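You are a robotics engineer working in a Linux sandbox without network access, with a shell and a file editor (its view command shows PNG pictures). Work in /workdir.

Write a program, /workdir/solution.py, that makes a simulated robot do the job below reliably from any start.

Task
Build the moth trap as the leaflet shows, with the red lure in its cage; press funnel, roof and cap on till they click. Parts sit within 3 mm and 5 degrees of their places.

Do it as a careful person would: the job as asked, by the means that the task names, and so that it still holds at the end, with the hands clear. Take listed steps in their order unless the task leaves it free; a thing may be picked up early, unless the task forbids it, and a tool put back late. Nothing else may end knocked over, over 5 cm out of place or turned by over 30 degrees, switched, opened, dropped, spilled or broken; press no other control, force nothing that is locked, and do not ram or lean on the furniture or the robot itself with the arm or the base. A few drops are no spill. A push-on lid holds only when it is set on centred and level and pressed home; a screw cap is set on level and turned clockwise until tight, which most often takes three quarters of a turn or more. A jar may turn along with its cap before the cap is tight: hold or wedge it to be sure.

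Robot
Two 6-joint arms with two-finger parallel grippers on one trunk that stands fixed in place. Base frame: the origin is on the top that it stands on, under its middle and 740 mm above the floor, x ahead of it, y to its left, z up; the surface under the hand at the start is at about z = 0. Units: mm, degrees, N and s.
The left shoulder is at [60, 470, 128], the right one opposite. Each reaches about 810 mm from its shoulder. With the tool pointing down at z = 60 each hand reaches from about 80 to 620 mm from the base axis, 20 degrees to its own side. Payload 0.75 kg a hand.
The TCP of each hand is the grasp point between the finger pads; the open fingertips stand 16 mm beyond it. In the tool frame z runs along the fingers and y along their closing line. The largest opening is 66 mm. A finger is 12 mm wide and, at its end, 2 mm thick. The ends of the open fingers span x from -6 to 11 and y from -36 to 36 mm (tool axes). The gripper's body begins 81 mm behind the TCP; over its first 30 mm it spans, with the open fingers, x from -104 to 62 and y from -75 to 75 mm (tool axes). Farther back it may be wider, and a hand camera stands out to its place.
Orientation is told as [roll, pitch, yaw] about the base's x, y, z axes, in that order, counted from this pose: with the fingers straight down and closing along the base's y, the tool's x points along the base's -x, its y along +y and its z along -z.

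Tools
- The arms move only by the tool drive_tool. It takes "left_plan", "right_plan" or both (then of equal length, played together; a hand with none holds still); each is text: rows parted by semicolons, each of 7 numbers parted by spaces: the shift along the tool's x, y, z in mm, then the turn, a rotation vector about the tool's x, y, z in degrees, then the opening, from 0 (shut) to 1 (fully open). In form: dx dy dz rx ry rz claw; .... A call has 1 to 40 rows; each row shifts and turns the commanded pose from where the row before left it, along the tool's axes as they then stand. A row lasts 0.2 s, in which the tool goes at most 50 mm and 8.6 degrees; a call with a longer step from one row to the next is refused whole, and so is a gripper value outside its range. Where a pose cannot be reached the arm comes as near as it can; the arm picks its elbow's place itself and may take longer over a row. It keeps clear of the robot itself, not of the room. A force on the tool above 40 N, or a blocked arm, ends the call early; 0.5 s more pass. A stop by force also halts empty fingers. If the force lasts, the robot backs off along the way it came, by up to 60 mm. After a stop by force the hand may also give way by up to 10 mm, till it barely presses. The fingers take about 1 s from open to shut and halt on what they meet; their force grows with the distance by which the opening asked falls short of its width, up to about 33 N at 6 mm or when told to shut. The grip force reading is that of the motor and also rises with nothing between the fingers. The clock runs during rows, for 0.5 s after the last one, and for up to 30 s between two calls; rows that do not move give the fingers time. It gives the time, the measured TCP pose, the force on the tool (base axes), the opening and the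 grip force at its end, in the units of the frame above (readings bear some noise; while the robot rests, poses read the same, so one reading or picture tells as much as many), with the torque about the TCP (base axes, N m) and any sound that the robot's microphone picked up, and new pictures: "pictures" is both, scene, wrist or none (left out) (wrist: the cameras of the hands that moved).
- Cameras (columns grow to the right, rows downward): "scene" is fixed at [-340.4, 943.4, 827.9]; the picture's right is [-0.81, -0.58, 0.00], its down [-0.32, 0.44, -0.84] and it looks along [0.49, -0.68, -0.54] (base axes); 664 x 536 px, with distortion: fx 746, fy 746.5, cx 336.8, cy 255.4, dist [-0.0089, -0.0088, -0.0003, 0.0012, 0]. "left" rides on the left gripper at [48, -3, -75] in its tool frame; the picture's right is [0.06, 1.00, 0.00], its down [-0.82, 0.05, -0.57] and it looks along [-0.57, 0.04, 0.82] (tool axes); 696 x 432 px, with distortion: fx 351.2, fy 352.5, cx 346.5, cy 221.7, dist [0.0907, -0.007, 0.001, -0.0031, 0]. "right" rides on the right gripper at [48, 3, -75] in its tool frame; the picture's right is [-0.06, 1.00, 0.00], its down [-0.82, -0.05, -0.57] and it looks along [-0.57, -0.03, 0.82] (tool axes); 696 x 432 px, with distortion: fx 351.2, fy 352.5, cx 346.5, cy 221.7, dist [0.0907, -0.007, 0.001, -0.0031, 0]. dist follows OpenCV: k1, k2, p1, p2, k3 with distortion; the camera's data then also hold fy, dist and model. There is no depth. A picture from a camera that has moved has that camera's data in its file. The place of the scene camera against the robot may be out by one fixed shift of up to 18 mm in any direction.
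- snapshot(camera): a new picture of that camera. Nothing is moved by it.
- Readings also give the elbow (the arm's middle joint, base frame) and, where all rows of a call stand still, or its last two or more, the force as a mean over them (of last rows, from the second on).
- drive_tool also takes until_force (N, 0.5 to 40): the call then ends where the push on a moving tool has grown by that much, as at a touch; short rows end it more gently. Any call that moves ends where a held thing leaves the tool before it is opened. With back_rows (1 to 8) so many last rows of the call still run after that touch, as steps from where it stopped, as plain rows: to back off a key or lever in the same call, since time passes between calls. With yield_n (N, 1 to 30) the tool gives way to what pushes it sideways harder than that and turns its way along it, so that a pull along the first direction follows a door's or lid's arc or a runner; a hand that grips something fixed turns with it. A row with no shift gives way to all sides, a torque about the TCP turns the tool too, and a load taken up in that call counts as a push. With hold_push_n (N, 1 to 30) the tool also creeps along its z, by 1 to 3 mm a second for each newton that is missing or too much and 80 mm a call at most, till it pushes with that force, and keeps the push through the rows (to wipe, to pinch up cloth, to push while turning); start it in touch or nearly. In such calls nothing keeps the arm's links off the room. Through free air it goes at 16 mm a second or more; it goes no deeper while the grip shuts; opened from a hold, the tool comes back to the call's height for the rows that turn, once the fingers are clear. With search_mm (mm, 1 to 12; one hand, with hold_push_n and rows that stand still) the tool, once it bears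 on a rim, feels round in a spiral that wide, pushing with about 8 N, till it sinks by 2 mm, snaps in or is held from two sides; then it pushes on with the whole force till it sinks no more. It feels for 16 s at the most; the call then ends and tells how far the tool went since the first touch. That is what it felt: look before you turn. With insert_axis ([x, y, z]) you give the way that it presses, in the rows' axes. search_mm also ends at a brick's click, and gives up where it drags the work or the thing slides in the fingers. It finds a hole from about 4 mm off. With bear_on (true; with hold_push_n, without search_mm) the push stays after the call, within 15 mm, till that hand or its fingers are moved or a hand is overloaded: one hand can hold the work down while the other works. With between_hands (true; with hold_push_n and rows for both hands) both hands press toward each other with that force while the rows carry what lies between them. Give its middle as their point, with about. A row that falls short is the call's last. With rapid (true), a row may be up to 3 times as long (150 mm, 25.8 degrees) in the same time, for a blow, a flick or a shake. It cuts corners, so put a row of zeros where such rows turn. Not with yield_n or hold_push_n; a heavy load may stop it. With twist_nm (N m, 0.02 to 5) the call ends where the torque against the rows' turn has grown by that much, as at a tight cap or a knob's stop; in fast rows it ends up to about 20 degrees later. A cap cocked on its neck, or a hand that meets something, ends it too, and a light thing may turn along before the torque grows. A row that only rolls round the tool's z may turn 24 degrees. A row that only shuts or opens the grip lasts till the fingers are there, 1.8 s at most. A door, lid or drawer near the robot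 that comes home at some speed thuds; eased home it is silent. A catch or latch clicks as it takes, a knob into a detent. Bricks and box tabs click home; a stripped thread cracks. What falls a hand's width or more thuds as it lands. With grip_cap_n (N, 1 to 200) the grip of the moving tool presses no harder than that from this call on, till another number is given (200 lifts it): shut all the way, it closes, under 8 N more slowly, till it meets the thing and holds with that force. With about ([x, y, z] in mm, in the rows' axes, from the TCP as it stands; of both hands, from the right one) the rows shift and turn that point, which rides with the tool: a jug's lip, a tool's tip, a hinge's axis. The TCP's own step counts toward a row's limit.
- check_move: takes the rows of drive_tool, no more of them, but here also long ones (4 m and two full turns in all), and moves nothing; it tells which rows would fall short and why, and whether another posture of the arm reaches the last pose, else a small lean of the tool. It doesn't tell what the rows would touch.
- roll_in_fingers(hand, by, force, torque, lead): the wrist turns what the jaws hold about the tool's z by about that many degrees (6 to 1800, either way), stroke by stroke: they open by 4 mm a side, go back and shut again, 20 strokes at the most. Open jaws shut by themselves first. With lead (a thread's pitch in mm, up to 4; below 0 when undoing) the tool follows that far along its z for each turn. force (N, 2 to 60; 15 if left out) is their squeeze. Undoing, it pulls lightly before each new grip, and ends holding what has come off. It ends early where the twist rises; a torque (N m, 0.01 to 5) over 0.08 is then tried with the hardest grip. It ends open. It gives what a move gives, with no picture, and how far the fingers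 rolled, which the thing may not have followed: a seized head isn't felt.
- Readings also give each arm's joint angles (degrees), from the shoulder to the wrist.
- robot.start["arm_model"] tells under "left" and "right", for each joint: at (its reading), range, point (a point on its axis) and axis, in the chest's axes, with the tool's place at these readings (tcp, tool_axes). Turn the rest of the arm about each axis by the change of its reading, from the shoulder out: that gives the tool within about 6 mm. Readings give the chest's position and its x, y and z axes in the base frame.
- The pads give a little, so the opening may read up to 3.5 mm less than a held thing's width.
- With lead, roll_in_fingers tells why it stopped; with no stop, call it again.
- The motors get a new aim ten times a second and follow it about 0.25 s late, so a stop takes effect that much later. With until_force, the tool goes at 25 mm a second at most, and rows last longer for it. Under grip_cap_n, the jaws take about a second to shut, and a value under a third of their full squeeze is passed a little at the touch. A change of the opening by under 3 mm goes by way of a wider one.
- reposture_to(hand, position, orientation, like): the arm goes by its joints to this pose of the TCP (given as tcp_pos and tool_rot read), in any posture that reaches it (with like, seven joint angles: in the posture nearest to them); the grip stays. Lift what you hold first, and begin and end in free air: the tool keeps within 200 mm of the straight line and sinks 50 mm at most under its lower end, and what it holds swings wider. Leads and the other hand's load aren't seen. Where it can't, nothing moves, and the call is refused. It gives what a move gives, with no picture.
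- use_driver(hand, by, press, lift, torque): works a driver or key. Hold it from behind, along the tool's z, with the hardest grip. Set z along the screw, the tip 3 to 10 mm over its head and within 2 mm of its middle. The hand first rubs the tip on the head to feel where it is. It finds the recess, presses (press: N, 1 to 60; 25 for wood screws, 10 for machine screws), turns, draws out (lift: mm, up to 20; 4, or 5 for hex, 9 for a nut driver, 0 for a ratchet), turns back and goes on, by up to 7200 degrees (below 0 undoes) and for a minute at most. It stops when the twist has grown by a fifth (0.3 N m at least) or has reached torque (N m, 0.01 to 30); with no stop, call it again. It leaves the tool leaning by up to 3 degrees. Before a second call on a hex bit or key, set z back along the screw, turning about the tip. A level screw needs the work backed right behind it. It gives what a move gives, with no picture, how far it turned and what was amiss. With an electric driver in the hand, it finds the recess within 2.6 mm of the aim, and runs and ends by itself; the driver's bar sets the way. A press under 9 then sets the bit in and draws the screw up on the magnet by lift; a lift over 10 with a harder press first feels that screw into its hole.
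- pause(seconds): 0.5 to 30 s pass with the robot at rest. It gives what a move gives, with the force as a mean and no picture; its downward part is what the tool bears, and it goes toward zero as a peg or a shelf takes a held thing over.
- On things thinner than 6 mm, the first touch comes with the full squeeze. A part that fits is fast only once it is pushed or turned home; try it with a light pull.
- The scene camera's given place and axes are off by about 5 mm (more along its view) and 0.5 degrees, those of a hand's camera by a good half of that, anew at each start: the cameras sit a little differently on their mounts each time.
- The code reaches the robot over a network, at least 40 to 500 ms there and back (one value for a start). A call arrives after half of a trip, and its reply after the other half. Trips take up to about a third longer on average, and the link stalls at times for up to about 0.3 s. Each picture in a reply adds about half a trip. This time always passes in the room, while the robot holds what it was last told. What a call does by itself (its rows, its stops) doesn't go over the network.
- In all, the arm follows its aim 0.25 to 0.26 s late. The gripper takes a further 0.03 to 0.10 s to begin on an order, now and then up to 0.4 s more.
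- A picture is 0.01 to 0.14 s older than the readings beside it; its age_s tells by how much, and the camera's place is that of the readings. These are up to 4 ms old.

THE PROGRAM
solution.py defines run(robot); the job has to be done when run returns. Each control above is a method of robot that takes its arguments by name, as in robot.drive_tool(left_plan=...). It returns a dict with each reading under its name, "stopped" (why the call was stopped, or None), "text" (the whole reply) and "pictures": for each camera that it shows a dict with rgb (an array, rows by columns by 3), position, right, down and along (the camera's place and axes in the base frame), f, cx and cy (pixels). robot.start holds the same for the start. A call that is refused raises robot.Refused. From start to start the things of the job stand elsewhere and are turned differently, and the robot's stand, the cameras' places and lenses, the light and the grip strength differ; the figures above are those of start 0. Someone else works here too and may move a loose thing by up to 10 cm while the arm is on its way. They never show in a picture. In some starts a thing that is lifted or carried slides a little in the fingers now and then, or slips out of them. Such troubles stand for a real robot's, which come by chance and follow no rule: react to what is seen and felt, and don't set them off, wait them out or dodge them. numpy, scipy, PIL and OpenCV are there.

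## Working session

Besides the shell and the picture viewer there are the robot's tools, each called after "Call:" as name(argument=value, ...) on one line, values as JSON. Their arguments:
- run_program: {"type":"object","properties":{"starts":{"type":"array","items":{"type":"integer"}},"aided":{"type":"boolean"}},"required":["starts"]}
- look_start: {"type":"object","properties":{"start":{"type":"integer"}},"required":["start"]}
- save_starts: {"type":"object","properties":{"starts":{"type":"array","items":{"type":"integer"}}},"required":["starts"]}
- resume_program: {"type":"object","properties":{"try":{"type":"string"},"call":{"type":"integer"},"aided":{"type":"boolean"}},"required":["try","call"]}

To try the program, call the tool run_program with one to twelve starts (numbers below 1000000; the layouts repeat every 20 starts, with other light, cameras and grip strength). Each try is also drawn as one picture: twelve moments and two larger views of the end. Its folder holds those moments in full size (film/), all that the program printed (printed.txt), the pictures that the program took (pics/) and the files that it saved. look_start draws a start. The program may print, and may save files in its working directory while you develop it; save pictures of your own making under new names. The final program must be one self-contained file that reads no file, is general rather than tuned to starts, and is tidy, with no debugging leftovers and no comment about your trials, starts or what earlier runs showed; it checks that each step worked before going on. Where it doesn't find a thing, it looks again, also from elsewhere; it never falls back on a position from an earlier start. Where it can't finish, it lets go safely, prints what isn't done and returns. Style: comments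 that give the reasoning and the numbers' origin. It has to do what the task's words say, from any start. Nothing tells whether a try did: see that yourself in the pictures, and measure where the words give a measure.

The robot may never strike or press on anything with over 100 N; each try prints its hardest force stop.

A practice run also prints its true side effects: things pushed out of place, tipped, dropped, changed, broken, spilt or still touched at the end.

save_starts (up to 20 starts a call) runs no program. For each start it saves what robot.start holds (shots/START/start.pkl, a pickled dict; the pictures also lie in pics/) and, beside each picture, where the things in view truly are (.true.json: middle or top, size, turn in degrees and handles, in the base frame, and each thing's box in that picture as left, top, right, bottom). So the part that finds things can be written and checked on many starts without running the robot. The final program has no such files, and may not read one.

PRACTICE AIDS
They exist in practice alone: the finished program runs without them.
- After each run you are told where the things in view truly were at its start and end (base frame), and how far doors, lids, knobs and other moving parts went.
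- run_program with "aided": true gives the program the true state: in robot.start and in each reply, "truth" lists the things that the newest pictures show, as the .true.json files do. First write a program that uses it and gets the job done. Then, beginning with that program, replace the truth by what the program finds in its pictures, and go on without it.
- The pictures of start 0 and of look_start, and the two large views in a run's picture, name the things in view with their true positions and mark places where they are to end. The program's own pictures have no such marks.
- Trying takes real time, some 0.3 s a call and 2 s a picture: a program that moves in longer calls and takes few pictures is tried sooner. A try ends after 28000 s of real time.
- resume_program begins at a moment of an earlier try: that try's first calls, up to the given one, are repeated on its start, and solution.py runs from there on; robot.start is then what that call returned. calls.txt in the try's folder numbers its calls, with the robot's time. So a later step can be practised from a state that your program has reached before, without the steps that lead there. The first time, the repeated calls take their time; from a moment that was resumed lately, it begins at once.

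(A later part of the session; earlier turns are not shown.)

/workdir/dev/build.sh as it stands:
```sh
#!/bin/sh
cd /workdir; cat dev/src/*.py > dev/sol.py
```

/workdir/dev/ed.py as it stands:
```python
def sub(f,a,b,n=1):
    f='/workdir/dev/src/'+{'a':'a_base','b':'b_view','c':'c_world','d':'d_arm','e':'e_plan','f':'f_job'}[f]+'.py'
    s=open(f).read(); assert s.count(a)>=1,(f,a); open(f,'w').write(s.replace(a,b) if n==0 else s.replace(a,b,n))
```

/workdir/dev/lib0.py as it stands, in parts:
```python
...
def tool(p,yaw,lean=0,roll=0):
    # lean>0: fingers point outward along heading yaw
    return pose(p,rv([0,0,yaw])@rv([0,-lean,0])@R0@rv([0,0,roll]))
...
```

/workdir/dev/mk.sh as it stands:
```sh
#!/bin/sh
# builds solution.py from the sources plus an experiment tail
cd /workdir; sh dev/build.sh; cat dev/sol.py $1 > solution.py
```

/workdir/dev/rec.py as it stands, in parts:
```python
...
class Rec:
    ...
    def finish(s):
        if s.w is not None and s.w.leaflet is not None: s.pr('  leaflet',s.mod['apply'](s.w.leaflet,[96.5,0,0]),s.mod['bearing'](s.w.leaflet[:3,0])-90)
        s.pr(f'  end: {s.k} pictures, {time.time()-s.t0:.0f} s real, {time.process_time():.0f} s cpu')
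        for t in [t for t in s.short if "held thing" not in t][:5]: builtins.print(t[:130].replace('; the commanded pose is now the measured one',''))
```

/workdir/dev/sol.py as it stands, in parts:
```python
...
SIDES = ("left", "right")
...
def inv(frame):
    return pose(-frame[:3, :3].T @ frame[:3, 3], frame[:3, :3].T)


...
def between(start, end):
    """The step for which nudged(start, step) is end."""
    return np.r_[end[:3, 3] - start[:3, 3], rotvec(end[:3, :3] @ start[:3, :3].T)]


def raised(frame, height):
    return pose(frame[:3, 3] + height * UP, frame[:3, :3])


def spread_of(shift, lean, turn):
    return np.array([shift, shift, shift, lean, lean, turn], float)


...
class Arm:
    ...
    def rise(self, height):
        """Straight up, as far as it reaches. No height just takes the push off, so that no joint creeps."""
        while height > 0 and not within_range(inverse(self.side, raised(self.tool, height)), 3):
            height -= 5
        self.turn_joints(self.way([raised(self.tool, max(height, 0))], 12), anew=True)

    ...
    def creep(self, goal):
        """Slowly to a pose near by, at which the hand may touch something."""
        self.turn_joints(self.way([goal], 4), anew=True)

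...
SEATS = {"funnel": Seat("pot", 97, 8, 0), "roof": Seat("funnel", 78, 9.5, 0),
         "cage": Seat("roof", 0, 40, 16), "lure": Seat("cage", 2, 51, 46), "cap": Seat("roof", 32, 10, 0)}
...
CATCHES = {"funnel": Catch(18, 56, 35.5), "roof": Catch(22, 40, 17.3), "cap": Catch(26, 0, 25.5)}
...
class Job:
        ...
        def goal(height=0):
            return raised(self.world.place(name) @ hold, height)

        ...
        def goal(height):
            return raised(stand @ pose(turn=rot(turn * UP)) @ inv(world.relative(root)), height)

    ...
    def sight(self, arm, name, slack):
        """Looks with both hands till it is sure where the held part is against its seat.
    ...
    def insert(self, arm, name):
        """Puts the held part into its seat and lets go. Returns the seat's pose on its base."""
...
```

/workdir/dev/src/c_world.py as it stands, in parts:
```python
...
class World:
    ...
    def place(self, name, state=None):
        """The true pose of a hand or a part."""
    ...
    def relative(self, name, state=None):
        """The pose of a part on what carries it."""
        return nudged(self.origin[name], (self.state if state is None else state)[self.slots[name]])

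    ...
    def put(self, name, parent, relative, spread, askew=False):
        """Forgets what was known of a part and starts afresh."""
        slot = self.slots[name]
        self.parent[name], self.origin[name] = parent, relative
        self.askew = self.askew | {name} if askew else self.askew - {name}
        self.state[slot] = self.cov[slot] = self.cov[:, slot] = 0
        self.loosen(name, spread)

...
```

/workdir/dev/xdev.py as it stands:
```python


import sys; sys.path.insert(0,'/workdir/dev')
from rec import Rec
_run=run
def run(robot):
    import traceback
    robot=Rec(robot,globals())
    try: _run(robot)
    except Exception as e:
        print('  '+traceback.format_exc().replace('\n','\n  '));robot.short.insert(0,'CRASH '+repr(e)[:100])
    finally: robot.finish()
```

View /workdir/runs/054_start1010/film.png

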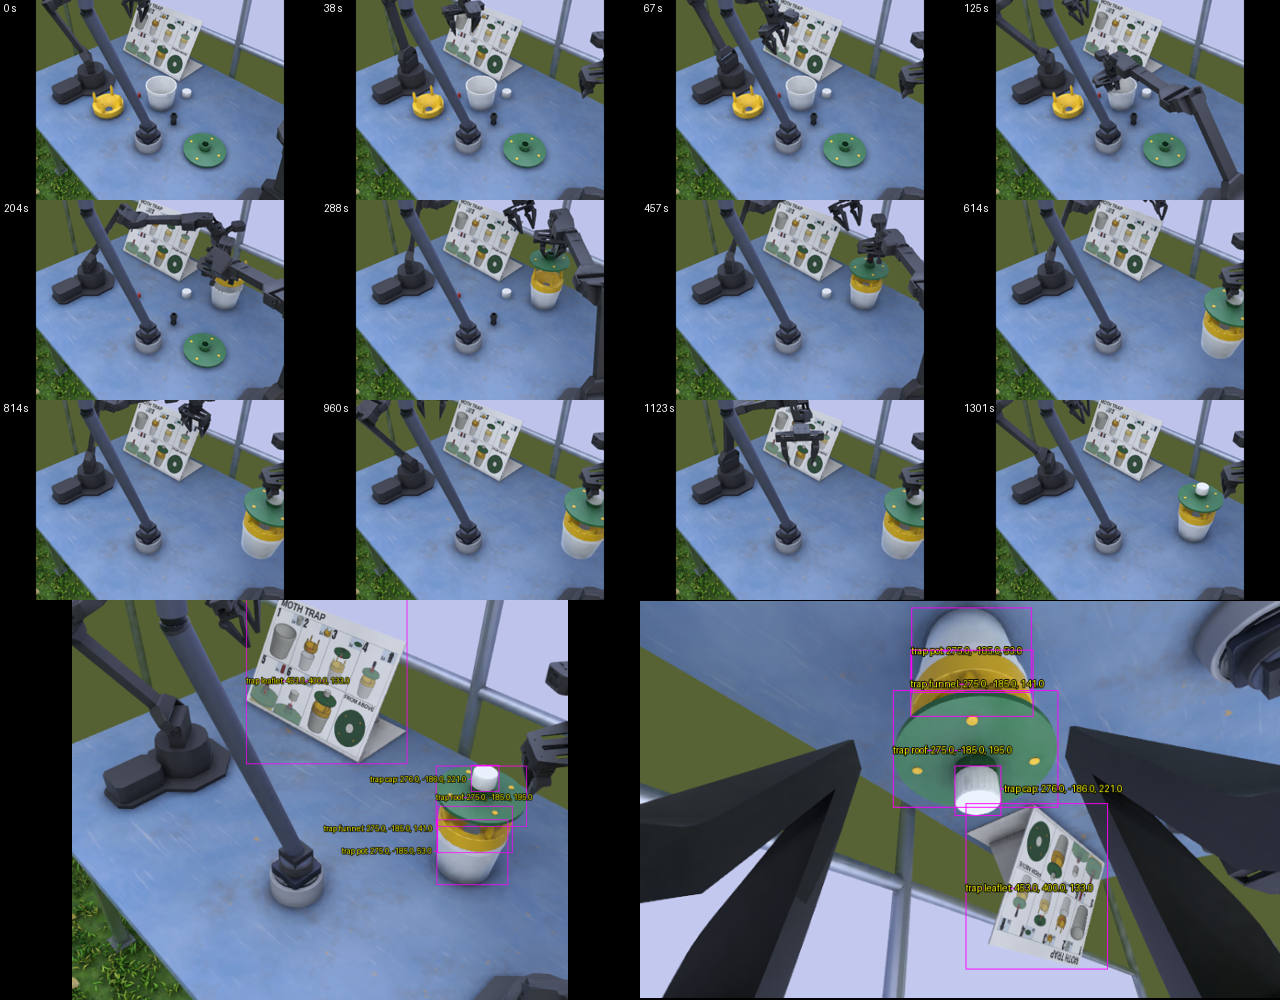

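```bash
cd /workdir; for d in runs/*; do n=$(ls $d/w 2>/dev/null | wc -l); [ $n -gt 0 ] && echo -n "$d:$n "; done; echo; ls shots | head -50 | tr '\n' ' '; ls shots/0 shots/0/pics; du -sh runs shots dev; cat dev/xmend.py; cat dev/xdrop.py
```

```text
runs/007_start0:11 runs/008_start0:45 runs/009_start0:35 runs/010_start0:104 runs/011_start1:29 runs/011_start2:105 runs/012_start1:16 runs/013_start1:141 runs/013_start10:143 runs/013_start3:73 runs/013_start5:57 runs/013_start6:111 runs/013_start7:300 runs/013_start8:79 runs/013_start9:88 runs/020_start1:81 runs/020_start3:78 runs/020_start5:93 runs/020_start7:92 runs/020_start8:103 runs/020_start9:164 runs/021_start11:71 runs/021_start12:152 runs/021_start13:80 runs/021_start14:70 runs/021_start15:66 runs/021_start7:65 runs/022_start12:83 runs/022_start13:66 runs/022_start16:77 runs/022_start17:67 runs/022_start18:79 runs/022_start19:68 runs/023_start20:90 runs/023_start21:70 runs/023_start22:79 runs/023_start23:56 runs/023_start25:73 runs/023_start26:72 runs/023_start28:55 runs/023_start29:70 runs/023_start30:94 runs/023_start44:50 runs/025_start30:90 runs/025_start44:109 runs/026_start44:71 runs/026_start50:79 runs/027_start51:59 runs/027_start52:74 runs/027_start53:60 runs/027_start54:66 runs/027_start55:65 runs/027_start56:68 runs/027_start57:68 runs/027_start58:84 runs/027_start59:67 runs/027_start60:77 runs/027_start61:69 runs/027_start62:97 runs/028_start58:69 runs/028_start62:132 runs/033_start62:68 runs/034_start312:73 runs/034_start318:67 runs/034_start329:72 runs/034_start331:61 runs/034_start334:111 runs/034_start335:71 runs/034_start336:72 runs/034_start338:62 runs/034_start368:70 runs/034_start375:63 runs/034_start376:70 runs/034_start377:59 runs/035_start63:154 runs/035_start64:129 runs/037_start63:336 runs/037_start64:381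 runs/047_start338:6 runs/048_start338:3 runs/049_start65:69 runs/049_start66:59 runs/049_start67:70 runs/050_start63:102 runs/050_start68:120 runs/050_start69:203 runs/050_start70:143 runs/051_start71:60 runs/051_start72:105 runs/051_start73:60 runs/051_start74:60 runs/051_start75:64 runs/051_start76:66 runs/051_start77:66 runs/051_start78:68 runs/051_start79:109 runs/051_start80:86 runs/051_start81:75 runs/051_start82:63 runs/052_start72:77 runs/052_start79:61 runs/052_start83:61 runs/052_start84:70 runs/052_start85:69 runs/052_start86:60 runs/052_start87:90 runs/052_start88:59 runs/052_start89:67 runs/052_start90:73 runs/052_start91:62 runs/052_start93:74 runs/053_start100:66 runs/053_start101:68 runs/053_start102:66 runs/053_start103:67 runs/053_start104:68 runs/053_start92:67 runs/053_start94:62 runs/053_start95:64 runs/053_start96:66 runs/053_start97:60 runs/053_start98:65 runs/053_start99:59 
0 1 10 11 12 13 14 15 16 17 18 19 2 3 300 301 302 303 304 305 306 307 308 309 310 311 312 313 314 315 316 317 318 319 320 321 322 323 324 325 326 327 328 329 330 331 332 333 334 335 shots/0:
pics
start.pkl

shots/0/pics:
000_left.json
000_left.png
000_left.true.json
000_right.json
000_right.png
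000_right.true.json
000_scene.json
000_scene.png
000_scene.true.json
4.4G	runs
391M	shots
14M	dev


# practice only: opens a catch of the finished trap on purpose, then lets mend() close it
import sys,pickle; sys.path.insert(0,'/workdir/dev')
from rec import Rec
def run(robot):
    import traceback
    robot=Rec(robot,globals())
    try:
        d=pickle.load(open('/workdir/runs/034_start338/w/061.pkl','rb'))
        w=World.__new__(World);w.askew=set();w.strayed=set();w.catches=3;w.__dict__.update(pickle.loads(d['before']))
        w.note(robot.start);w.catches=3
        job=Job.__new__(Job);job.robot=robot;job.world=w;job.arms={s:Arm(robot,w,s) for s in SIDES};job.to_fit=[]
        for a in job.arms.values(): a.set_claw(OPENING)
        w.put('cap','roof',pose(32*UP),spread_of(.2,.1,.2));w.loosen('pot',spread_of(3,1,3))
        job.inspect('roof')
        side,tool=plan_push(w,'cap');arm=job.arms[side]
        print('push',side,tilt(tool@pose(turn=FINGERS_DOWN)))
        job.park(job.other(arm));arm.travel(backed_off(tool));arm.set_claw(0);arm.settle(raised(tool,12),2)
        arm.heard='';arm.press(tool,TIP,16)
        out=outward(radial(side,tool[:3,3]))
        for i in range(14):
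            arm.play([pose(2*out-1.0*UP)@arm.aim]*2)
            print('  drift',between(tool,arm.tool)[:3],arm.reply[side+'_ft_force'],arm.heard)
            if 'pop' in arm.heard: break
        arm.rise(12);arm.move(backed_off(tool));job.park(arm)
        print('catches',w.catches,[(n,t['centre']) for n,t in robot.truth.items()])
        job.mend()
        print('mended',w.catches)
    except Exception as e:
        print('  '+traceback.format_exc().replace('\n','\n  '));robot.short.insert(0,'CRASH '+repr(e)[:100])
    finally: robot.finish()


# practice only: lets every part fall once on its way to the trap, to exercise the recovery
import sys; sys.path.insert(0,'/workdir/dev')
from rec import Rec
_run=run
DROP={'funnel','roof','cage','lure','cap'}
_play=Arm.play
def play(self,aims):
    if self.held in DROP and len(aims)>9 and self.claw==0:
        name=self.held;DROP.discard(name)
        k=int(RNG.uniform(.35,1)*min(len(aims),38))
        batch=[self.aim,*aims[:k+1]];steps=[inv(a)@b for a,b in zip(batch,batch[1:])]
        op=min((self.gap+16)/66,1)
        plan="; ".join(" ".join(f"{v:.3f}" for v in [*s[:3,3],*rotvec(s[:3,:3]),0 if i<k-2 else op]) for i,s in enumerate(steps))
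        self.reply=self.robot.drive_tool(**{self.side+'_plan':plan});self.world.note(self.reply);self.world.hear(self.reply);self.aim=self.world.read[self.side]
        print('DROP',name,k,len(aims),self.tool[:3,3].round(),'pot',self.world.place('pot')[:2,3].round())
        _play(self,[self.aim]*3)
        if self.gap>1.5: _play(self,[self.aim]*4)
        print('DROP failed');return _play(self,aims[k:])
    _play(self,aims)
Arm.play=play
def run(robot):
    import traceback
    global RNG
    RNG=np.random.default_rng(int(abs(robot.start['left_tcp_pos'][0])*10)+int(robot.start['pictures']['scene']['rgb'].sum()))
    robot=Rec(robot,globals())
    try: _run(robot)
    except Exception as e:
        print('  '+traceback.format_exc().replace('\n','\n  '));robot.short.insert(0,'CRASH '+repr(e)[:100])
    finally:
        robot.short=[t for t in robot.short if 'slipped' not in t and 'DROP' not in t and ' None thud' not in t][-3:];robot.finish()
```

```bash
cd /workdir; sh dev/mk.sh dev/xdev.py; tail -3 solution.py
```

```text
    except Exception as e:
        print('  '+traceback.format_exc().replace('\n','\n  '));robot.short.insert(0,'CRASH '+repr(e)[:100])
    finally: robot.finish()
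```

Call:
run_program(starts=[1010], aided=true)

```text
start 1010: the program ran to its end; ended at 659 s after 303 calls; force stops 0; side effects: none; picture: runs/055_start1010/film.png
truly, at the start (base frame, mm): trap pot middle [193.0, 132.0, 53.0], turned 84.0 degrees; lure cage middle [143.0, 7.0, 27.0], turned -148.0 degrees; moth lure middle [151.0, 232.0, 11.0], turned 0.0 degrees; trap funnel middle [3.0, 261.0, 44.0], turned -100.0 degrees; trap roof middle [125.0, -169.0, 20.0], turned -124.0 degrees; trap cap middle [316.0, 92.0, 13.0], turned -30.0 degrees; trap leaflet middle [453.0, 400.0, 133.0], turned -88.0 degrees
truly, at the end (base frame, mm): trap pot middle [393.0, -61.0, 53.0], turned 75.0 degrees; trap funnel middle [393.0, -61.0, 141.0], turned -113.0 degrees; trap roof middle [393.0, -61.0, 195.0], turned -113.0 degrees; trap cap middle [393.0, -61.0, 220.0], turned -4.0 degrees; trap leaflet middle [453.0, 400.0, 133.0], turned -88.0 degrees
[c69] Trouble: the funnel slipped out of the fingers.
[c216] Trouble: the lure can't be brought to its seat as it is held.
[c303] The trap is built.
```

```bash
cd /workdir; awk '/STEP lure/,0' runs/055_start1010/log.txt | cut -c1-170; cat > solution.py <<'EOF'
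def run(robot):
    s = robot.start
    print({k: s.get(k) for k in ("time_s", "heard", "stopped", "right_tcp_pos", "right_tool_rot", "right_ft_force", "right_finger_gap")})
    print([(t["name"], t["centre"]) for t in s.get("truth") or []])
    r = robot.pause(seconds=1)
    print({k: r.get(k) for k in ("time_s", "heard", "stopped", "right_tcp_pos", "right_ft_force")})
EOF
```

```text
STEP lure
   plan lure (np.float64(3.6), 'right', 40, 0, 66.0)
  #59 c196 t436 right
  #60 c199 t442 left pot:s(2,-4,-0) funnel:s(2,-4,-0) lure:s(3,-1,-0)
   plan lure (np.float64(4.9), 'right', 40, 0, 66.0)
  #61 c202 t450 right lure:s(3,-1,-0)
   settle 1 [ 0.5 -0.7 -1.9 -0.1  0.2  0.2] -1.2
  #62 c205 t454 right lure:s(3,-1,-0)
   settle 1 [ 0.8 -0.3  1.9  0.4 -0.1  0. ] 1.3
  #63 c208 t458 right lure:s(3,-0,-0)
   settle 3 [ 0.2  0.7  1.9  0.4 -0.   0.1] -1.5
   grip True [-0.2 -0.7 -1.9 -0.4  0.  -0.1] -1.5
  #64 c216 t470 right lure:s(3,-1,-0)
Trouble: the lure can't be brought to its seat as it is held.
  #65 c217 t470 right lure:s(3,-1,-1)
  #66 c219 t481 right funnel:s(2,-4,0) lure:s(3,-2,-0)
   settle 1 [ 1.5  0.4  0.1 -0.2 -0.2  0.1] 0.4
   put 3 [-2.  -1.1  0.4 -0.6  0.3  0.4] 7.4
  #67 c227 t495 right pot:s(3,-4,-0) funnel:s(3,-4,-0) roof:s(3,-4,0) lure:s(1,-3,-0)
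STEP lure
   plan lure (np.float64(0.4), 'right', 20, 0, 66.0)
  #68 c230 t505 right pot:s(3,-3,-0) funnel:s(2,-3,-0) cap:s(2,-2,-0) lure:s(1,-3,-0)
   settle 0 [-0.1  1.2  1.7  0.3 -0.2 -0.1] 1.4
  #69 c232 t508 right pot:t(2,-3,-0) cap:s(2,-2,-0) lure:s(1,-3,-0)
   settle 0 [-0.3  1.   0.4  0.3  0.2  0.5] 2.1
  #70 c234 t511 right pot:t(2,-3,-0) cap:s(2,-2,-0) lure:s(1,-3,-0)
   settle 1 [ 0.9 -0.2  0.2 -0.1 -0.3 -0. ] 0.2
   grip True [-0.9  0.2 -0.2  0.1  0.3  0. ] 0.2
  #71 c240 t520 right lure:s(2,-3,-2)
  #72 c242 t528 right roof:s(2,-3,0) cage:s(3,-4,-0) lure:s(3,-3,-1)
  #73 c244 t536 left roof:s(2,-3,0) cage:s(2,-4,-0) lure:s(3,-3,0)
   doubt 0.41 [   8.6    0.    27.9   80.9 -140.4  -13.8]
   settle 2 [ 0.  -0.8  1.5 -0.  -0.  -0.1] 1.8
  #74 c248 t541 right roof:s(2,-3,0) cage:s(3,-4,-0) lure:s(4,-3,0)
  #75 c249 t541 left roof:s(3,-3,0) cage:s(3,-4,-0) lure:t(4,-3,0)
   doubt 0.58 [   8.5    0.1   28.2   80.9 -140.3  -13.5]
   aim 1 0.3 -3.3
   dip 5.5 -0.2 [ 0.2 -1. ] 1.3 
   dip 7.5 2.0 [ 0.6 -0.6] 0.7 
   dip 9.5 9.0 [ 0.4 -0.8] -2.7 
  #76 c260 t570 right roof:s(2,-4,0) cage:s(3,-4,-0)
   red 0.49 1.0
STEP cap
   plan cap (np.float64(1.5), 'right', 20, 0, 66.0)
  #77 c262 t579 right cap:s(2,-2,-0)
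   settle 1 [-0.9 -0.9 -2.9 -0.4  0.2 -0.1] -0.4
  #78 c265 t583 right cap:s(2,-2,-0)
   settle 0 [ 0.5 -0.4 -1.7 -0.2  0.1  0. ] 1.1
  #79 c267 t586 right cap:s(2,-2,-0)
   settle 0 [-0.1  1.1  1.   0.5  0.1  0.2] 0.1
   grip True [ 0.1 -1.1 -1.  -0.5 -0.1 -0.2] 0.1
  #80 c272 t593 right cap:s(3,-3,-0)
  #81 c274 t601 right roof:s(2,-4,0) cap:s(3,-4,-0) cage:s(2,-4,-0)
  #82 c276 t608 left roof:s(2,-4,0) cap:s(3,-3,-0) cage:s(2,-4,-0)
   doubt 0.33 [   9.     0.    25.3   41.1 -154.3   -8. ]
   settle 0 [ 0.3 -1.1  2.6 -0.  -0.2 -0.2] 3.2
  #83 c278 t611 right roof:s(2,-4,0) cap:s(3,-4,0)
  #84 c279 t611 left roof:s(2,-4,0) cap:s(3,-4,-0)
   doubt 0.3 [   9.1   -0.    25.4   41.8 -154.1   -8.3]
   aim 6 0.56 -2.8
   dip 5.5 4.8 [ 0.3 -0.7] -2.0 
   press 0 [ 0.1  0.2  1.3 -0.  -0.1  0.2] [3.6, 4.9, 2.0] 
   press 1 [-0.4 -0.3  1.1  0.1 -0.1  0.2] [0.9, 2.1, 2.9] 
   press 2 [-0.5 -0.5  1.   0.1 -0.1  0.2] [0.9, 2.1, 2.8] 
   press 3 [-1.  -0.9  1.1 -0.  -0.1  0.2] [0.0, 0.4, 3.4] 
   press 4 [-0.8 -0.6  1.   0.1 -0.2  0.1] [2.9, 4.5, 7.1] 
   press 5 [-0.9 -1.   0.9  0.1 -0.1  0.2] [2.8, 3.5, 7.5] 
   press 6 [-1.2 -1.5  1.  -0.  -0.1  0.2] [-1.2, -1.2, 4.0] 
   press 7 [-1.1 -1.4  0.9 -0.1  0.   0.2] [0.1, -0.5, 6.7] 
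   press 8 [-0.6 -0.8  0.7 -0.2  0.1  0.2] [-2.9, -2.5, 7.5] 
  ! c296 t637 None snap right [392.3, -58.5, 234.9] 40.2
   press 9 [-0.  -0.3 -0.  -0.4  0.4  0.2] [-3.6, -3.0, 9.6] snap
  #85 c301 t645 left roof:s(3,-3,0) cap:s(3,-4,-0)
   seated seen [-0.1 -0.4 -0.2 -0.7 -0.1  0. ]
The trap is built.
  leaflet [464.9 392.8   0. ] -84.0
  end: 86 pictures, 617 s real, 33 s cpu
```

Call:
resume_program(try="054_start1010", call=238, aided=true)

```text
start 1010: the program ran to its end; ended at 554 s after 1 calls; force stops 0; side effects: trap cap is still touched; picture: runs/056_start1010/film.png
truly, at the start (base frame, mm): trap pot middle [193.0, 132.0, 53.0], turned 84.0 degrees; lure cage middle [143.0, 7.0, 27.0], turned -148.0 degrees; moth lure middle [151.0, 232.0, 11.0], turned 0.0 degrees; trap funnel middle [3.0, 261.0, 44.0], turned -100.0 degrees; trap roof middle [125.0, -169.0, 20.0], turned -124.0 degrees; trap cap middle [316.0, 92.0, 13.0], turned -30.0 degrees; trap leaflet middle [453.0, 400.0, 133.0], turned -88.0 degrees
truly, at the end (base frame, mm): trap pot middle [397.0, -50.0, 52.0], turned 70.0 degrees; trap funnel middle [397.0, -50.0, 141.0], turned 6.0 degrees; trap roof middle [397.0, -50.0, 195.0], turned -174.0 degrees; trap cap middle [397.0, -50.0, 220.0], turned -7.0 degrees
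{'time_s': 551.4, 'heard': None, 'stopped': None, 'right_tcp_pos': [396.4, -48.4, 228.8], 'right_tool_rot': [2.2, -19.5, 46.2], 'right_ft_force': [-1.3, -0.7, 22.1], 'right_finger_gap': 39.9}
[('trap pot', [397.0, -50.0, 52.0]), ('lure cage', [397.0, -50.0, 202.0]), ('moth lure', [397.0, -50.0, 190.0]), ('trap funnel', [397.0, -50.0, 141.0]), ('trap roof', [397.0, -50.0, 195.0]), ('trap cap', [397.0, -50.0, 220.0])]
{'time_s': 553.4, 'heard': None, 'stopped': None, 'right_tcp_pos': [396.3, -48.4, 228.8], 'right_ft_force': [-1.2, -1.5, 21.8]}
```

Call:
resume_program(try="054_start1010", call=239, aided=true)

```text
start 1010: the program ran to its end; ended at 556 s after 1 calls; force stops 0; side effects: trap cap is still touched; picture: runs/057_start1010/film.png
truly, at the start (base frame, mm): trap pot middle [193.0, 132.0, 53.0], turned 84.0 degrees; lure cage middle [143.0, 7.0, 27.0], turned -148.0 degrees; moth lure middle [151.0, 232.0, 11.0], turned 0.0 degrees; trap funnel middle [3.0, 261.0, 44.0], turned -100.0 degrees; trap roof middle [125.0, -169.0, 20.0], turned -124.0 degrees; trap cap middle [316.0, 92.0, 13.0], turned -30.0 degrees; trap leaflet middle [453.0, 400.0, 133.0], turned -88.0 degrees
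truly, at the end (base frame, mm): trap pot middle [397.0, -49.0, 95.0], turned 71.0 degrees; trap funnel middle [396.0, -50.0, 183.0], turned 6.0 degrees; trap roof middle [395.0, -50.0, 238.0], turned -174.0 degrees; trap cap middle [395.0, -50.0, 262.0], turned -7.0 degrees
{'time_s': 553.6, 'heard': None, 'stopped': None, 'right_tcp_pos': [394.0, -49.4, 270.8], 'right_tool_rot': [2.0, -19.8, 46.4], 'right_ft_force': [-4.5, -5.1, -5.5], 'right_finger_gap': 39.9}
[('trap pot', [397.0, -49.0, 94.0]), ('trap funnel', [396.0, -50.0, 182.0]), ('trap roof', [395.0, -50.0, 237.0]), ('trap cap', [395.0, -51.0, 262.0])]
{'time_s': 555.6, 'heard': None, 'stopped': None, 'right_tcp_pos': [394.0, -49.2, 271.2], 'right_ft_force': [-3.9, -5.1, -5.6]}
```

```bash
cd /workdir; cat > solution.py <<'EOF'
def run(robot):
    s = robot.start
    print([s.get(k) for k in ("time_s", "heard", "stopped", "right_tcp_pos", "right_tool_rot", "right_ft_force")], [l for l in s.get("text", "").split("\n") if "hear" in l or "sound" in l])
    print([(t["name"], t["centre"]) for t in s.get("truth") or [] if "cap" in t["name"]])
EOF
```

```text
(no output)
```

Call:
resume_program(try="054_start1010", call=223, aided=true)

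```text
start 1010: the program ran to its end; ended at 531 s after 0 calls; force stops 0; side effects: trap cap is still touched; picture: runs/058_start1010/film.png
truly, at the start (base frame, mm): trap pot middle [193.0, 132.0, 53.0], turned 84.0 degrees; lure cage middle [143.0, 7.0, 27.0], turned -148.0 degrees; moth lure middle [151.0, 232.0, 11.0], turned 0.0 degrees; trap funnel middle [3.0, 261.0, 44.0], turned -100.0 degrees; trap roof middle [125.0, -169.0, 20.0], turned -124.0 degrees; trap cap middle [316.0, 92.0, 13.0], turned -30.0 degrees; trap leaflet middle [453.0, 400.0, 133.0], turned -88.0 degrees
truly, at the end (base frame, mm): trap pot middle [397.0, -50.0, 53.0], turned 70.0 degrees; trap funnel middle [397.0, -50.0, 141.0], turned 5.0 degrees; trap roof middle [397.0, -51.0, 196.0], turned -175.0 degrees; trap cap middle [396.0, -51.0, 221.0], turned -7.0 degrees
[530.5, None, None, [395.2, -49.6, 230.8], [2.2, -20.4, 46.2], [1.7, 2.7, 1.5]] []
[('trap cap', [396.0, -51.0, 221.0])]
```

Call:
resume_program(try="054_start1010", call=227, aided=true)

```text
start 1010: the program ran to its end; ended at 536 s after 0 calls; force stops 0; side effects: trap cap is still touched; picture: runs/059_start1010/film.png
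truly, at the start (base frame, mm): trap pot middle [193.0, 132.0, 53.0], turned 84.0 degrees; lure cage middle [143.0, 7.0, 27.0], turned -148.0 degrees; moth lure middle [151.0, 232.0, 11.0], turned 0.0 degrees; trap funnel middle [3.0, 261.0, 44.0], turned -100.0 degrees; trap roof middle [125.0, -169.0, 20.0], turned -124.0 degrees; trap cap middle [316.0, 92.0, 13.0], turned -30.0 degrees; trap leaflet middle [453.0, 400.0, 133.0], turned -88.0 degrees
truly, at the end (base frame, mm): trap pot middle [397.0, -50.0, 53.0], turned 70.0 degrees; trap funnel middle [397.0, -50.0, 141.0], turned 5.0 degrees; trap roof middle [398.0, -50.0, 195.0], turned -175.0 degrees; trap cap middle [398.0, -50.0, 221.0], turned -7.0 degrees
[536.1, None, None, [396.5, -48.3, 230.2], [2.2, -19.6, 46.2], [-3.9, -4.7, 3.3]] []
[('trap cap', [398.0, -50.0, 221.0])]
```

Call:
resume_program(try="054_start1010", call=231, aided=true)

```text
start 1010: the program ran to its end; ended at 542 s after 0 calls; force stops 0; side effects: trap cap is still touched; picture: runs/060_start1010/film.png
truly, at the start (base frame, mm): trap pot middle [193.0, 132.0, 53.0], turned 84.0 degrees; lure cage middle [143.0, 7.0, 27.0], turned -148.0 degrees; moth lure middle [151.0, 232.0, 11.0], turned 0.0 degrees; trap funnel middle [3.0, 261.0, 44.0], turned -100.0 degrees; trap roof middle [125.0, -169.0, 20.0], turned -124.0 degrees; trap cap middle [316.0, 92.0, 13.0], turned -30.0 degrees; trap leaflet middle [453.0, 400.0, 133.0], turned -88.0 degrees
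truly, at the end (base frame, mm): trap pot middle [397.0, -50.0, 53.0], turned 70.0 degrees; trap funnel middle [398.0, -50.0, 141.0], turned 5.0 degrees; trap roof middle [398.0, -50.0, 195.0], turned -175.0 degrees; trap cap middle [398.0, -50.0, 220.0], turned -7.0 degrees
[541.5, 'snap', None, [396.9, -48.1, 229.0], [2.1, -19.6, 46.2], [0.4, 0.4, 14.1]] ['heard: snap']
[('trap cap', [398.0, -50.0, 220.0])]
```

```bash
cd /workdir/dev; python - <<'EOF'
from ed import sub
sub('e', """RELEASE = 14.0      # by how much the fingers open to let go
""", """RELEASE = 14.0      # by how much the fingers open to let go
PULL = 14.0         # a lift that draws a loose part out of its seat, and that a picture shows beyond doubt
""")
sub('f', """                if arm.tool[2, 3] < rim - 3:     # well beyond the error of the rim's height
""", """                if arm.tool[2, 3] < rim - 3 or "snap" in arm.heard:     # 3 mm is well beyond the rim's error
""")
sub('f', """    def drive_home(self, arm, name, goal):
""", '''    def holds_fast(self, arm, name):
        """Tries a part that was pressed without a click with a light pull, as the click may come only
        when the push is taken off, or go unheard. If the trap comes along, it is set down again."""
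        world, seat, pressed, trap = self.world, SEATS[name], arm.tool, self.world.place("pot")
        arm.rise(PULL)
        fast = "snap" in arm.heard
        if not fast:
            world.put("pot", None, raised(trap, PULL / 2), np.array([2, 2, PULL / 2, 2, 2, 1]), askew=True)
            self.sight(arm, name, 1)
            fast = (inv(world.place(seat.base)) @ world.place(name))[2, 3] < seat.height + PULL / 3
            print("   pull", name, fast, between(pressed, arm.tool), between(trap, world.place("pot")), (inv(world.place(seat.base)) @ world.place(name))[2, 3] - seat.height)  # DEV
            world.catches += int(fast)
            world.put("pot", None, trap, spread_of(3, 1, 3))
        if fast:
            arm.creep(pressed)
        return fast

    def drive_home(self, arm, name, goal):
''')
sub('f', """            return arm.press(goal(), self.world.relative(name)[:3, 3], CATCHES[name].force)
""", """            clicked = arm.press(goal(), self.world.relative(name)[:3, 3], CATCHES[name].force)
            return clicked or self.holds_fast(arm, name)
""")
EOF
cat > xdeaf.py <<'EOF'


# practice only: per part, the first press is left out (no click) and, after that, its click goes unheard
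import sys; sys.path.insert(0,'/workdir/dev')
from rec import Rec
_run=run
SKIP={'funnel','roof','cap'}
_press=Arm.press
def press(self,goal,point,most):
    if self.held in SKIP:
        SKIP.discard(self.held);print('   SKIPPED press',self.held)
        return _press(self,goal,point,2) if self.held=='cap' else False
    return _press(self,goal,point,most)
Arm.press=press
_hear=World.hear
def hear(self,reply):
    if 'snap' in (reply.get('heard') or '') and any(p in SIDES for p in self.parent.values()):
        print('   DEAF');reply=dict(reply,heard=reply['heard'].replace('snap',''))
    return _hear(self,reply)
World.hear=hear
def run(robot):
    import traceback
    robot=Rec(robot,globals())
    try: _run(robot)
    except Exception as e:
        print('  '+traceback.format_exc().replace('\n','\n  '));robot.short.insert(0,'CRASH '+repr(e)[:100])
    finally: robot.finish()
EOF
cd /workdir; sh dev/mk.sh dev/xdeaf.py; python -m py_compile solution.py
```

```text
(no output)
```

Call:
run_program(starts=[105,106,107,108,109,110], aided=true)

```text
start 105: the program ran to its end; ended at 739 s after 281 calls; force stops 3, the hardest at 52 N; side effects: none; picture: runs/061_start105/film.png
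truly, at the start (base frame, mm): trap pot middle [194.0, 127.0, 53.0], turned 70.0 degrees; lure cage middle [432.0, -29.0, 27.0], turned -79.0 degrees; moth lure middle [314.0, 143.0, 11.0], turned 113.0 degrees; trap funnel middle [258.0, 355.0, 44.0], turned 166.0 degrees; trap roof middle [321.0, -245.0, 20.0], turned 94.0 degrees; trap cap middle [73.0, -84.0, 13.0], turned 130.0 degrees; trap leaflet middle [513.0, 324.0, 133.0], turned -96.0 degrees
truly, at the end (base frame, mm): trap pot middle [159.0, 214.0, 53.0], turned 81.0 degrees; lure cage middle [432.0, -29.0, 27.0], turned -79.0 degrees; moth lure middle [314.0, 143.0, 11.0], turned 113.0 degrees; trap funnel middle [159.0, 214.0, 141.0], turned 133.0 degrees; trap roof middle [321.0, -245.0, 20.0], turned 94.0 degrees; trap cap middle [73.0, -84.0, 13.0], turned 130.0 degrees; trap leaflet middle [513.0, 324.0, 133.0], turned -96.0 degrees
[c74] The funnel did not go in.
[c117] The funnel did not go in.
[c264] Giving up: the pot is nowhere to be seen.
[c268] ! c268 t712 stopped in row 23 (left hand): the force on the tool passed its limit at 46 N (the readings are from after the 
[c268] Trouble: the left arm was stopped (stopped in row 23 (left hand): the force on the tool passed its limit at 46 N (the readi

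start 106: the program ran to its end; ended at 618 s after 373 calls; force stops 0; side effects: none; picture: runs/061_start106/film.png
truly, at the start (base frame, mm): trap pot middle [349.0, 143.0, 53.0], turned -110.0 degrees; lure cage middle [198.0, 143.0, 27.0], turned 45.0 degrees; moth lure middle [16.0, 117.0, 11.0], turned 51.0 degrees; trap funnel middle [271.0, 391.0, 44.0], turned 127.0 degrees; trap roof middle [259.0, -247.0, 20.0], turned -27.0 degrees; trap cap middle [205.0, -32.0, 13.0], turned -6.0 degrees; trap leaflet middle [567.0, 374.0, 133.0], turned -90.0 degrees
truly, at the end (base frame, mm): trap pot middle [353.0, 138.0, 53.0], turned -111.0 degrees; trap funnel middle [353.0, 138.0, 141.0], turned 99.0 degrees; trap roof middle [353.0, 138.0, 195.0], turned 9.0 degrees; trap cap middle [353.0, 138.0, 220.0], turned 7.0 degrees
[c55] The funnel did not go in.
[c146] The roof did not go in.
[c193] ! c193 t296 None pop right [342.9, 138.5, 219.8] 40.7
[c328] The cap did not go in.
[c373] The trap is built.

start 107: the program ran to its end; ended at 618 s after 365 calls; force stops 0; side effects: none; picture: runs/061_start107/film.png
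truly, at the start (base frame, mm): trap pot middle [345.0, 126.0, 53.0], turned 100.0 degrees; lure cage middle [281.0, -82.0, 27.0], turned -41.0 degrees; moth lure middle [173.0, 120.0, 11.0], turned -80.0 degrees; trap funnel middle [376.0, 349.0, 44.0], turned -114.0 degrees; trap roof middle [428.0, -105.0, 20.0], turned -129.0 degrees; trap cap middle [490.0, 113.0, 13.0], turned 178.0 degrees; trap leaflet middle [624.0, 420.0, 133.0], turned -88.0 degrees
truly, at the end (base frame, mm): trap pot middle [346.0, 135.0, 53.0], turned 100.0 degrees; trap funnel middle [346.0, 135.0, 141.0], turned -141.0 degrees; trap roof middle [346.0, 135.0, 195.0], turned -141.0 degrees; trap cap middle [346.0, 135.0, 220.0], turned 141.0 degrees
[c53] The funnel did not go in.
[c118] Trouble: the roof slipped out of the fingers.
[c165] The roof did not go in.
[c328] The cap did not go in.
[c365] The trap is built.

start 108: the program ran to its end; ended at 337 s after 171 calls; force stops 12, the hardest at 60 N; side effects: none; picture: runs/061_start108/film.png
truly, at the start (base frame, mm): trap pot middle [157.0, 47.0, 53.0], turned 106.0 degrees; lure cage middle [111.0, -193.0, 27.0], turned 136.0 degrees; moth lure middle [386.0, 93.0, 11.0], turned -18.0 degrees; trap funnel middle [219.0, 245.0, 44.0], turned -69.0 degrees; trap roof middle [303.0, -225.0, 20.0], turned -103.0 degrees; trap cap middle [286.0, 22.0, 13.0], turned 99.0 degrees; trap leaflet middle [546.0, 188.0, 133.0], turned -86.0 degrees
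truly, at the end (base frame, mm): trap pot middle [255.0, 235.0, 53.0], turned 129.0 degrees; lure cage middle [111.0, -193.0, 27.0], turned 136.0 degrees; moth lure middle [386.0, 93.0, 11.0], turned -18.0 degrees; trap funnel middle [255.0, 235.0, 141.0], turned -69.0 degrees; trap roof middle [303.0, -225.0, 20.0], turned -103.0 degrees; trap cap middle [286.0, 22.0, 13.0], turned 99.0 degrees
[c68] The funnel did not go in.
[c108] The funnel did not go in.
[c136] The funnel did not go in.
[c137] Trouble: the funnel does not go into its seat.
[c140] ! c140 t276 stopped in row 22 (left hand): the force on the tool passed its limit at 48 N (the readings are from after the

start 109: the program ran to its end; ended at 708 s after 345 calls; force stops 0; side effects: none; picture: runs/061_start109/film.png
truly, at the start (base frame, mm): trap pot middle [405.0, 82.0, 53.0], turned -109.0 degrees; lure cage middle [175.0, -187.0, 27.0], turned 36.0 degrees; moth lure middle [272.0, 33.0, 11.0], turned -96.0 degrees; trap funnel middle [296.0, 339.0, 44.0], turned 2.0 degrees; trap roof middle [466.0, -220.0, 20.0], turned -77.0 degrees; trap cap middle [379.0, -47.0, 13.0], turned 101.0 degrees; trap leaflet middle [609.0, 317.0, 133.0], turned -88.0 degrees
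truly, at the end (base frame, mm): trap pot middle [162.0, 21.0, 53.0], turned -156.0 degrees; trap funnel middle [162.0, 21.0, 141.0], turned -43.0 degrees; trap roof middle [162.0, 21.0, 195.0], turned -43.0 degrees; trap cap middle [162.0, 21.0, 220.0], turned 115.0 degrees
[c78] The funnel did not go in.
[c159] The roof did not go in.
[c304] The cap did not go in.
[c345] The trap is built.

start 110: the program ran to its end; ended at 437 s after 215 calls; force stops 12, the hardest at 53 N; side effects: none; picture: runs/061_start110/film.png
truly, at the start (base frame, mm): trap pot middle [193.0, 132.0, 53.0], turned 84.0 degrees; lure cage middle [143.0, 7.0, 27.0], turned -148.0 degrees; moth lure middle [151.0, 232.0, 11.0], turned 0.0 degrees; trap funnel middle [3.0, 261.0, 44.0], turned -100.0 degrees; trap roof middle [125.0, -169.0, 20.0], turned -124.0 degrees; trap cap middle [316.0, 92.0, 13.0], turned -30.0 degrees; trap leaflet middle [453.0, 400.0, 133.0], turned -88.0 degrees
truly, at the end (base frame, mm): trap pot middle [281.0, 216.0, 53.0], turned 34.0 degrees; lure cage middle [143.0, 7.0, 27.0], turned -148.0 degrees; moth lure middle [151.0, 232.0, 11.0], turned 0.0 degrees; trap funnel middle [281.0, 216.0, 141.0], turned -26.0 degrees; trap roof middle [125.0, -169.0, 20.0], turned -124.0 degrees; trap cap middle [316.0, 92.0, 13.0], turned -30.0 degrees; trap leaflet middle [453.0, 400.0, 133.0], turned -88.0 degrees
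[c83] The funnel did not go in.
[c130] The funnel did not go in.
[c183] Trouble: the funnel can't be brought to its seat as it is held.
[c187] ! c187 t393 stopped in row 23 (left hand): the force on the tool passed its limit at 45 N (the readings are from after the 
[c187] Trouble: the left arm was stopped (stopped in row 23 (left hand): the force on the tool passed its limit at 45 N (the readi
```

```bash
cd /workdir; for d in runs/061*; do echo $d; grep -E "pull|DEAF|SKIP|pop|Trouble|did not|BUG|mend" $d/log.txt | cut -c1-170; done
```

```text
runs/061_start105
   SKIPPED press funnel
   pull funnel False [ 0.5 -0.9 21.5 -0.4 -0.3 -0. ] [-0.1  0.3  0.6  0.1  0.  -1.5] 25.777739966769246
The funnel did not go in.
   DEAF
   pull funnel False [-0.9 -1.5 21.8 -0.8 -0.2 -0. ] [-0.7  1.  11.6  0.5 -0.1  0.1] 9.564991281778262
The funnel did not go in.
Trouble: the left arm was stopped (stopped in row 23 (left hand): the force on the tool passed its limit at 46 N (the readings are from after the stop); the commanded pos
Trouble: the left arm was stopped (stopped in row 4 (left hand): the force on the tool passed its limit at 52 N (the readings are from after the stop); the commanded pose
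Trouble: the left arm was stopped (stopped in row 9 (left hand): the force on the tool passed its limit at 46 N (the readings are from after the stop); the commanded pose
runs/061_start106
   SKIPPED press funnel
   pull funnel False [ 3.5 -0.1 20.2 -0.3 -0.3 -0.1] [-2.2 -1.6  9.3 -0.4  2.5  0.3] 13.356890121309249
The funnel did not go in.
   DEAF
   pull funnel True [ 0.2 -1.3 16.2 -0.3 -0.4  0. ] [ 3.1 -1.2 15.1 -0.3 -1.   1.5] 1.2244725729813553
   SKIPPED press roof
   pull roof False [-0.4  0.3 15.3 -0.1  0.1 -0. ] [-1.9 -1.3  0.4  0.5  0.6 -0.3] 18.862223059717408
The roof did not go in.
   DEAF
! c193 t296 None pop right [342.9, 138.5, 219.8] 40.7
   press 12 [-0.3  0.4 -1.7 -0.9  0.4 -0.2] [0.4, 1.2, 17.0] pop
   press 13 [-0.4  0.3 -1.7 -0.9  0.4 -0.1] [0.4, 0.7, 19.1] pop
   press 14 [-0.4  0.5 -1.8 -0.8  0.4 -0.1] [1.0, 1.5, 22.6] pop
   pull roof True [-0.  -0.2 14.8  0.2 -0.3 -0. ] [ 0.3  1.  13.   0.4 -0.3 -1.1] 0.9893184430294895
   mend funnel right 70
   SKIPPED press cap
   pull cap False [-0.2 -0.1 14.  -0.1 -0.  -0. ] [ 0.2 -0.   0.1 -0.  -0.  -0. ] 15.066617884853969
The cap did not go in.
   DEAF
   pull cap True [-0.6  1.  13.2  0.4  0.3 -0. ] [-1.5  1.6 13.1  0.1  0.1 -0. ] -0.018749357445926762
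runs/061_start107
   SKIPPED press funnel
   pull funnel False [ 0.4 -0.5 19.2 -0.2 -0.6 -0.1] [ 0.5  0.3 -0.1  0.6 -0.8  1.1] 21.56927026057403
The funnel did not go in.
   DEAF
   pull funnel True [ 0.4 -2.3 16.6 -0.1 -0.3 -0.1] [ 1.3  0.3 20.5 -2.5 -1.2  3.7] -3.7916892117775234
Trouble: the roof slipped out of the fingers.
   SKIPPED press roof
   pull roof False [ 0.9 -0.  19.3  0.5 -0.  -0.3] [-0.8  3.3  0.1  1.9  0.3 -0.3] 25.534189570873366
The roof did not go in.
   DEAF
   pull roof True [ 0.8 -0.3 19.9  0.5  0.1 -0.1] [ 0.1  1.6 18.1  0.5 -0.2 -0.2] 0.8470154449297098
   SKIPPED press cap
   pull cap False [-0.6  1.  15.   0.2  0.2 -0. ] [ 0.1 -1.  -0.3 -0.6 -0.2 -0.3] 16.422263207107164
The cap did not go in.
   DEAF
   pull cap True [-0.3  0.2 15.2  0.3  0.1 -0. ] [ 0.4 -0.3 14.8 -0.1 -0.1 -0.2] -0.1554033022794954
runs/061_start108
   SKIPPED press funnel
   pull funnel False [-0.5  0.6 18.3 -0.7  0.   0.2] [ 0.7 -2.5  6.9 -1.6 -0.6  0.2] 14.55489486044631
The funnel did not go in.
   DEAF
   pull funnel False [ 0.1 -1.9 17.  -0.6  0.   0. ] [-0.6 -2.6 10.9 -0.1  0.  -0.3] 6.682008750853726
The funnel did not go in.
The funnel did not go in.
Trouble: the funnel does not go into its seat.
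Trouble: the left arm was stopped (stopped in row 22 (left hand): the force on the tool passed its limit at 48 N (the readings are from after the stop); the commanded pos
Trouble: the left arm was stopped (stopped in row 7 (left hand): the force on the tool passed its limit at 47 N (the readings are from after the stop); the commanded pose
Trouble: the left arm was stopped (stopped in row 13 (left hand): the force on the tool passed its limit at 41 N (the readings are from after the stop); the commanded pos
Trouble: the left arm was stopped (stopped in row 7 (left hand): the force on the tool passed its limit at 41 N (the readings are from after the stop); the commanded pose
Trouble: the left arm was stopped (stopped in row 4 (left hand): the force on the tool passed its limit at 44 N (the readings are from after the stop); the commanded pose
Trouble: the left arm was stopped (stopped in row 4 (left hand): the force on the tool passed its limit at 44 N (the readings are from after the stop); the commanded pose
Trouble: the left arm was stopped (stopped in row 4 (left hand): the force on the tool passed its limit at 44 N (the readings are from after the stop); the commanded pose
Trouble: the left arm was stopped (stopped in row 5 (left hand): the force on the tool passed its limit at 60 N (the readings are from after the stop); the commanded pose
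Trouble: the left arm was stopped (stopped in row 8 (left hand): the force on the tool passed its limit at 50 N (the readings are from after the stop); the commanded pose
Trouble: the left arm was stopped (stopped in row 37 (left hand): the force on the tool passed its limit at 44 N (the readings are from after the stop); the commanded pos
Trouble: the left arm was stopped (stopped in row 30 (left hand): the force on the tool passed its limit at 44 N (the readings are from after the stop); the commanded pos
Trouble: the left arm was stopped (stopped in row 7 (left hand): the force on the tool passed its limit at 46 N (the readings are from after the stop); the commanded pose
runs/061_start109
   SKIPPED press funnel
   pull funnel False [-0.3 -2.2 18.1 -0.6  0.   0.1] [ 0.2  0.1 -0.1  0.3 -0.2  0.8] 20.4420990695144
The funnel did not go in.
   DEAF
   pull funnel True [ 0.4 -1.2 16.1 -0.2 -0.  -0.1] [-0.7 -1.2 12.2 -0.2  0.3 -0.6] 3.701344773503294
   SKIPPED press roof
   pull roof False [-0.   1.  16.5  0.2 -0.1  0. ] [ 0.3  0.7  0.2 -0.3 -0.1 -0.4] 18.90234336679204
The roof did not go in.
   DEAF
   pull roof True [ 0.3  0.4 18.1  0.3 -0.1  0. ] [ 1.6  1.  16.3 -0.  -0.7 -1.1] 1.3491317494532495
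   SKIPPED press cap
   pull cap False [ 0.2  0.4 15.4  0.5 -0.1 -0.1] [ 0.3  0.3 -0.3 -0.  -0.  -0. ] 17.80077718297838
The cap did not go in.
   DEAF
   pull cap True [ 0.1 -0.6 11.3 -0.4  0.   0.1] [ 1.2 -1.5 11.3 -0.1 -0.3 -0.4] -0.15633422089715054
runs/061_start110
   SKIPPED press funnel
   pull funnel False [-0.4 -2.  15.9 -0.2  0.2 -0.4] [-1.3  1.5  0.7  0.3 -0.5 -0.5] 20.625142375983927
The funnel did not go in.
   DEAF
   pull funnel False [ 1.2 -1.5 17.9 -0.2  0.1 -0.3] [ 0.8  5.4 13.5  3.9  0.9 -0.2] 4.9453464324696625
The funnel did not go in.
Trouble: the funnel can't be brought to its seat as it is held.
Trouble: the left arm was stopped (stopped in row 23 (left hand): the force on the tool passed its limit at 45 N (the readings are from after the stop); the commanded pos
Trouble: the left arm was stopped (stopped in row 8 (left hand): the force on the tool passed its limit at 44 N (the readings are from after the stop); the commanded pose
Trouble: the left arm was stopped (stopped in row 12 (left hand): the force on the tool passed its limit at 43 N (the readings are from after the stop); the commanded pos
Trouble: the left arm was stopped (stopped in row 10 (left hand): the force on the tool passed its limit at 47 N (the readings are from after the stop); the commanded pos
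Trouble: the left arm was stopped (stopped in row 8 (left hand): the force on the tool passed its limit at 44 N (the readings are from after the stop); the commanded pose
Trouble: the left arm was stopped (stopped in row 11 (left hand): the force on the tool passed its limit at 43 N (the readings are from after the stop); the commanded pos
Trouble: the left arm was stopped (stopped in row 11 (left hand): the force on the tool passed its limit at 42 N (the readings are from after the stop); the commanded pos
Trouble: the left arm was stopped (stopped in row 9 (left hand): the force on the tool passed its limit at 40 N (the readings are from after the stop); the commanded pose
Trouble: the left arm was stopped (stopped in row 7 (left hand): the force on the tool passed its limit at 53 N (the readings are from after the stop); the commanded pose
Trouble: the left arm was stopped (stopped in row 11 (left hand): the force on the tool passed its limit at 47 N (the readings are from after the stop); the commanded pos
Trouble: the left arm was stopped (stopped in row 9 (left hand): the force on the tool passed its limit at 48 N (the readings are from after the stop); the commanded pose
Trouble: the left arm was stopped (stopped in row 12 (left hand): the force on the tool passed its limit at 48 N (the readings are from after the stop); the commanded pos
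```

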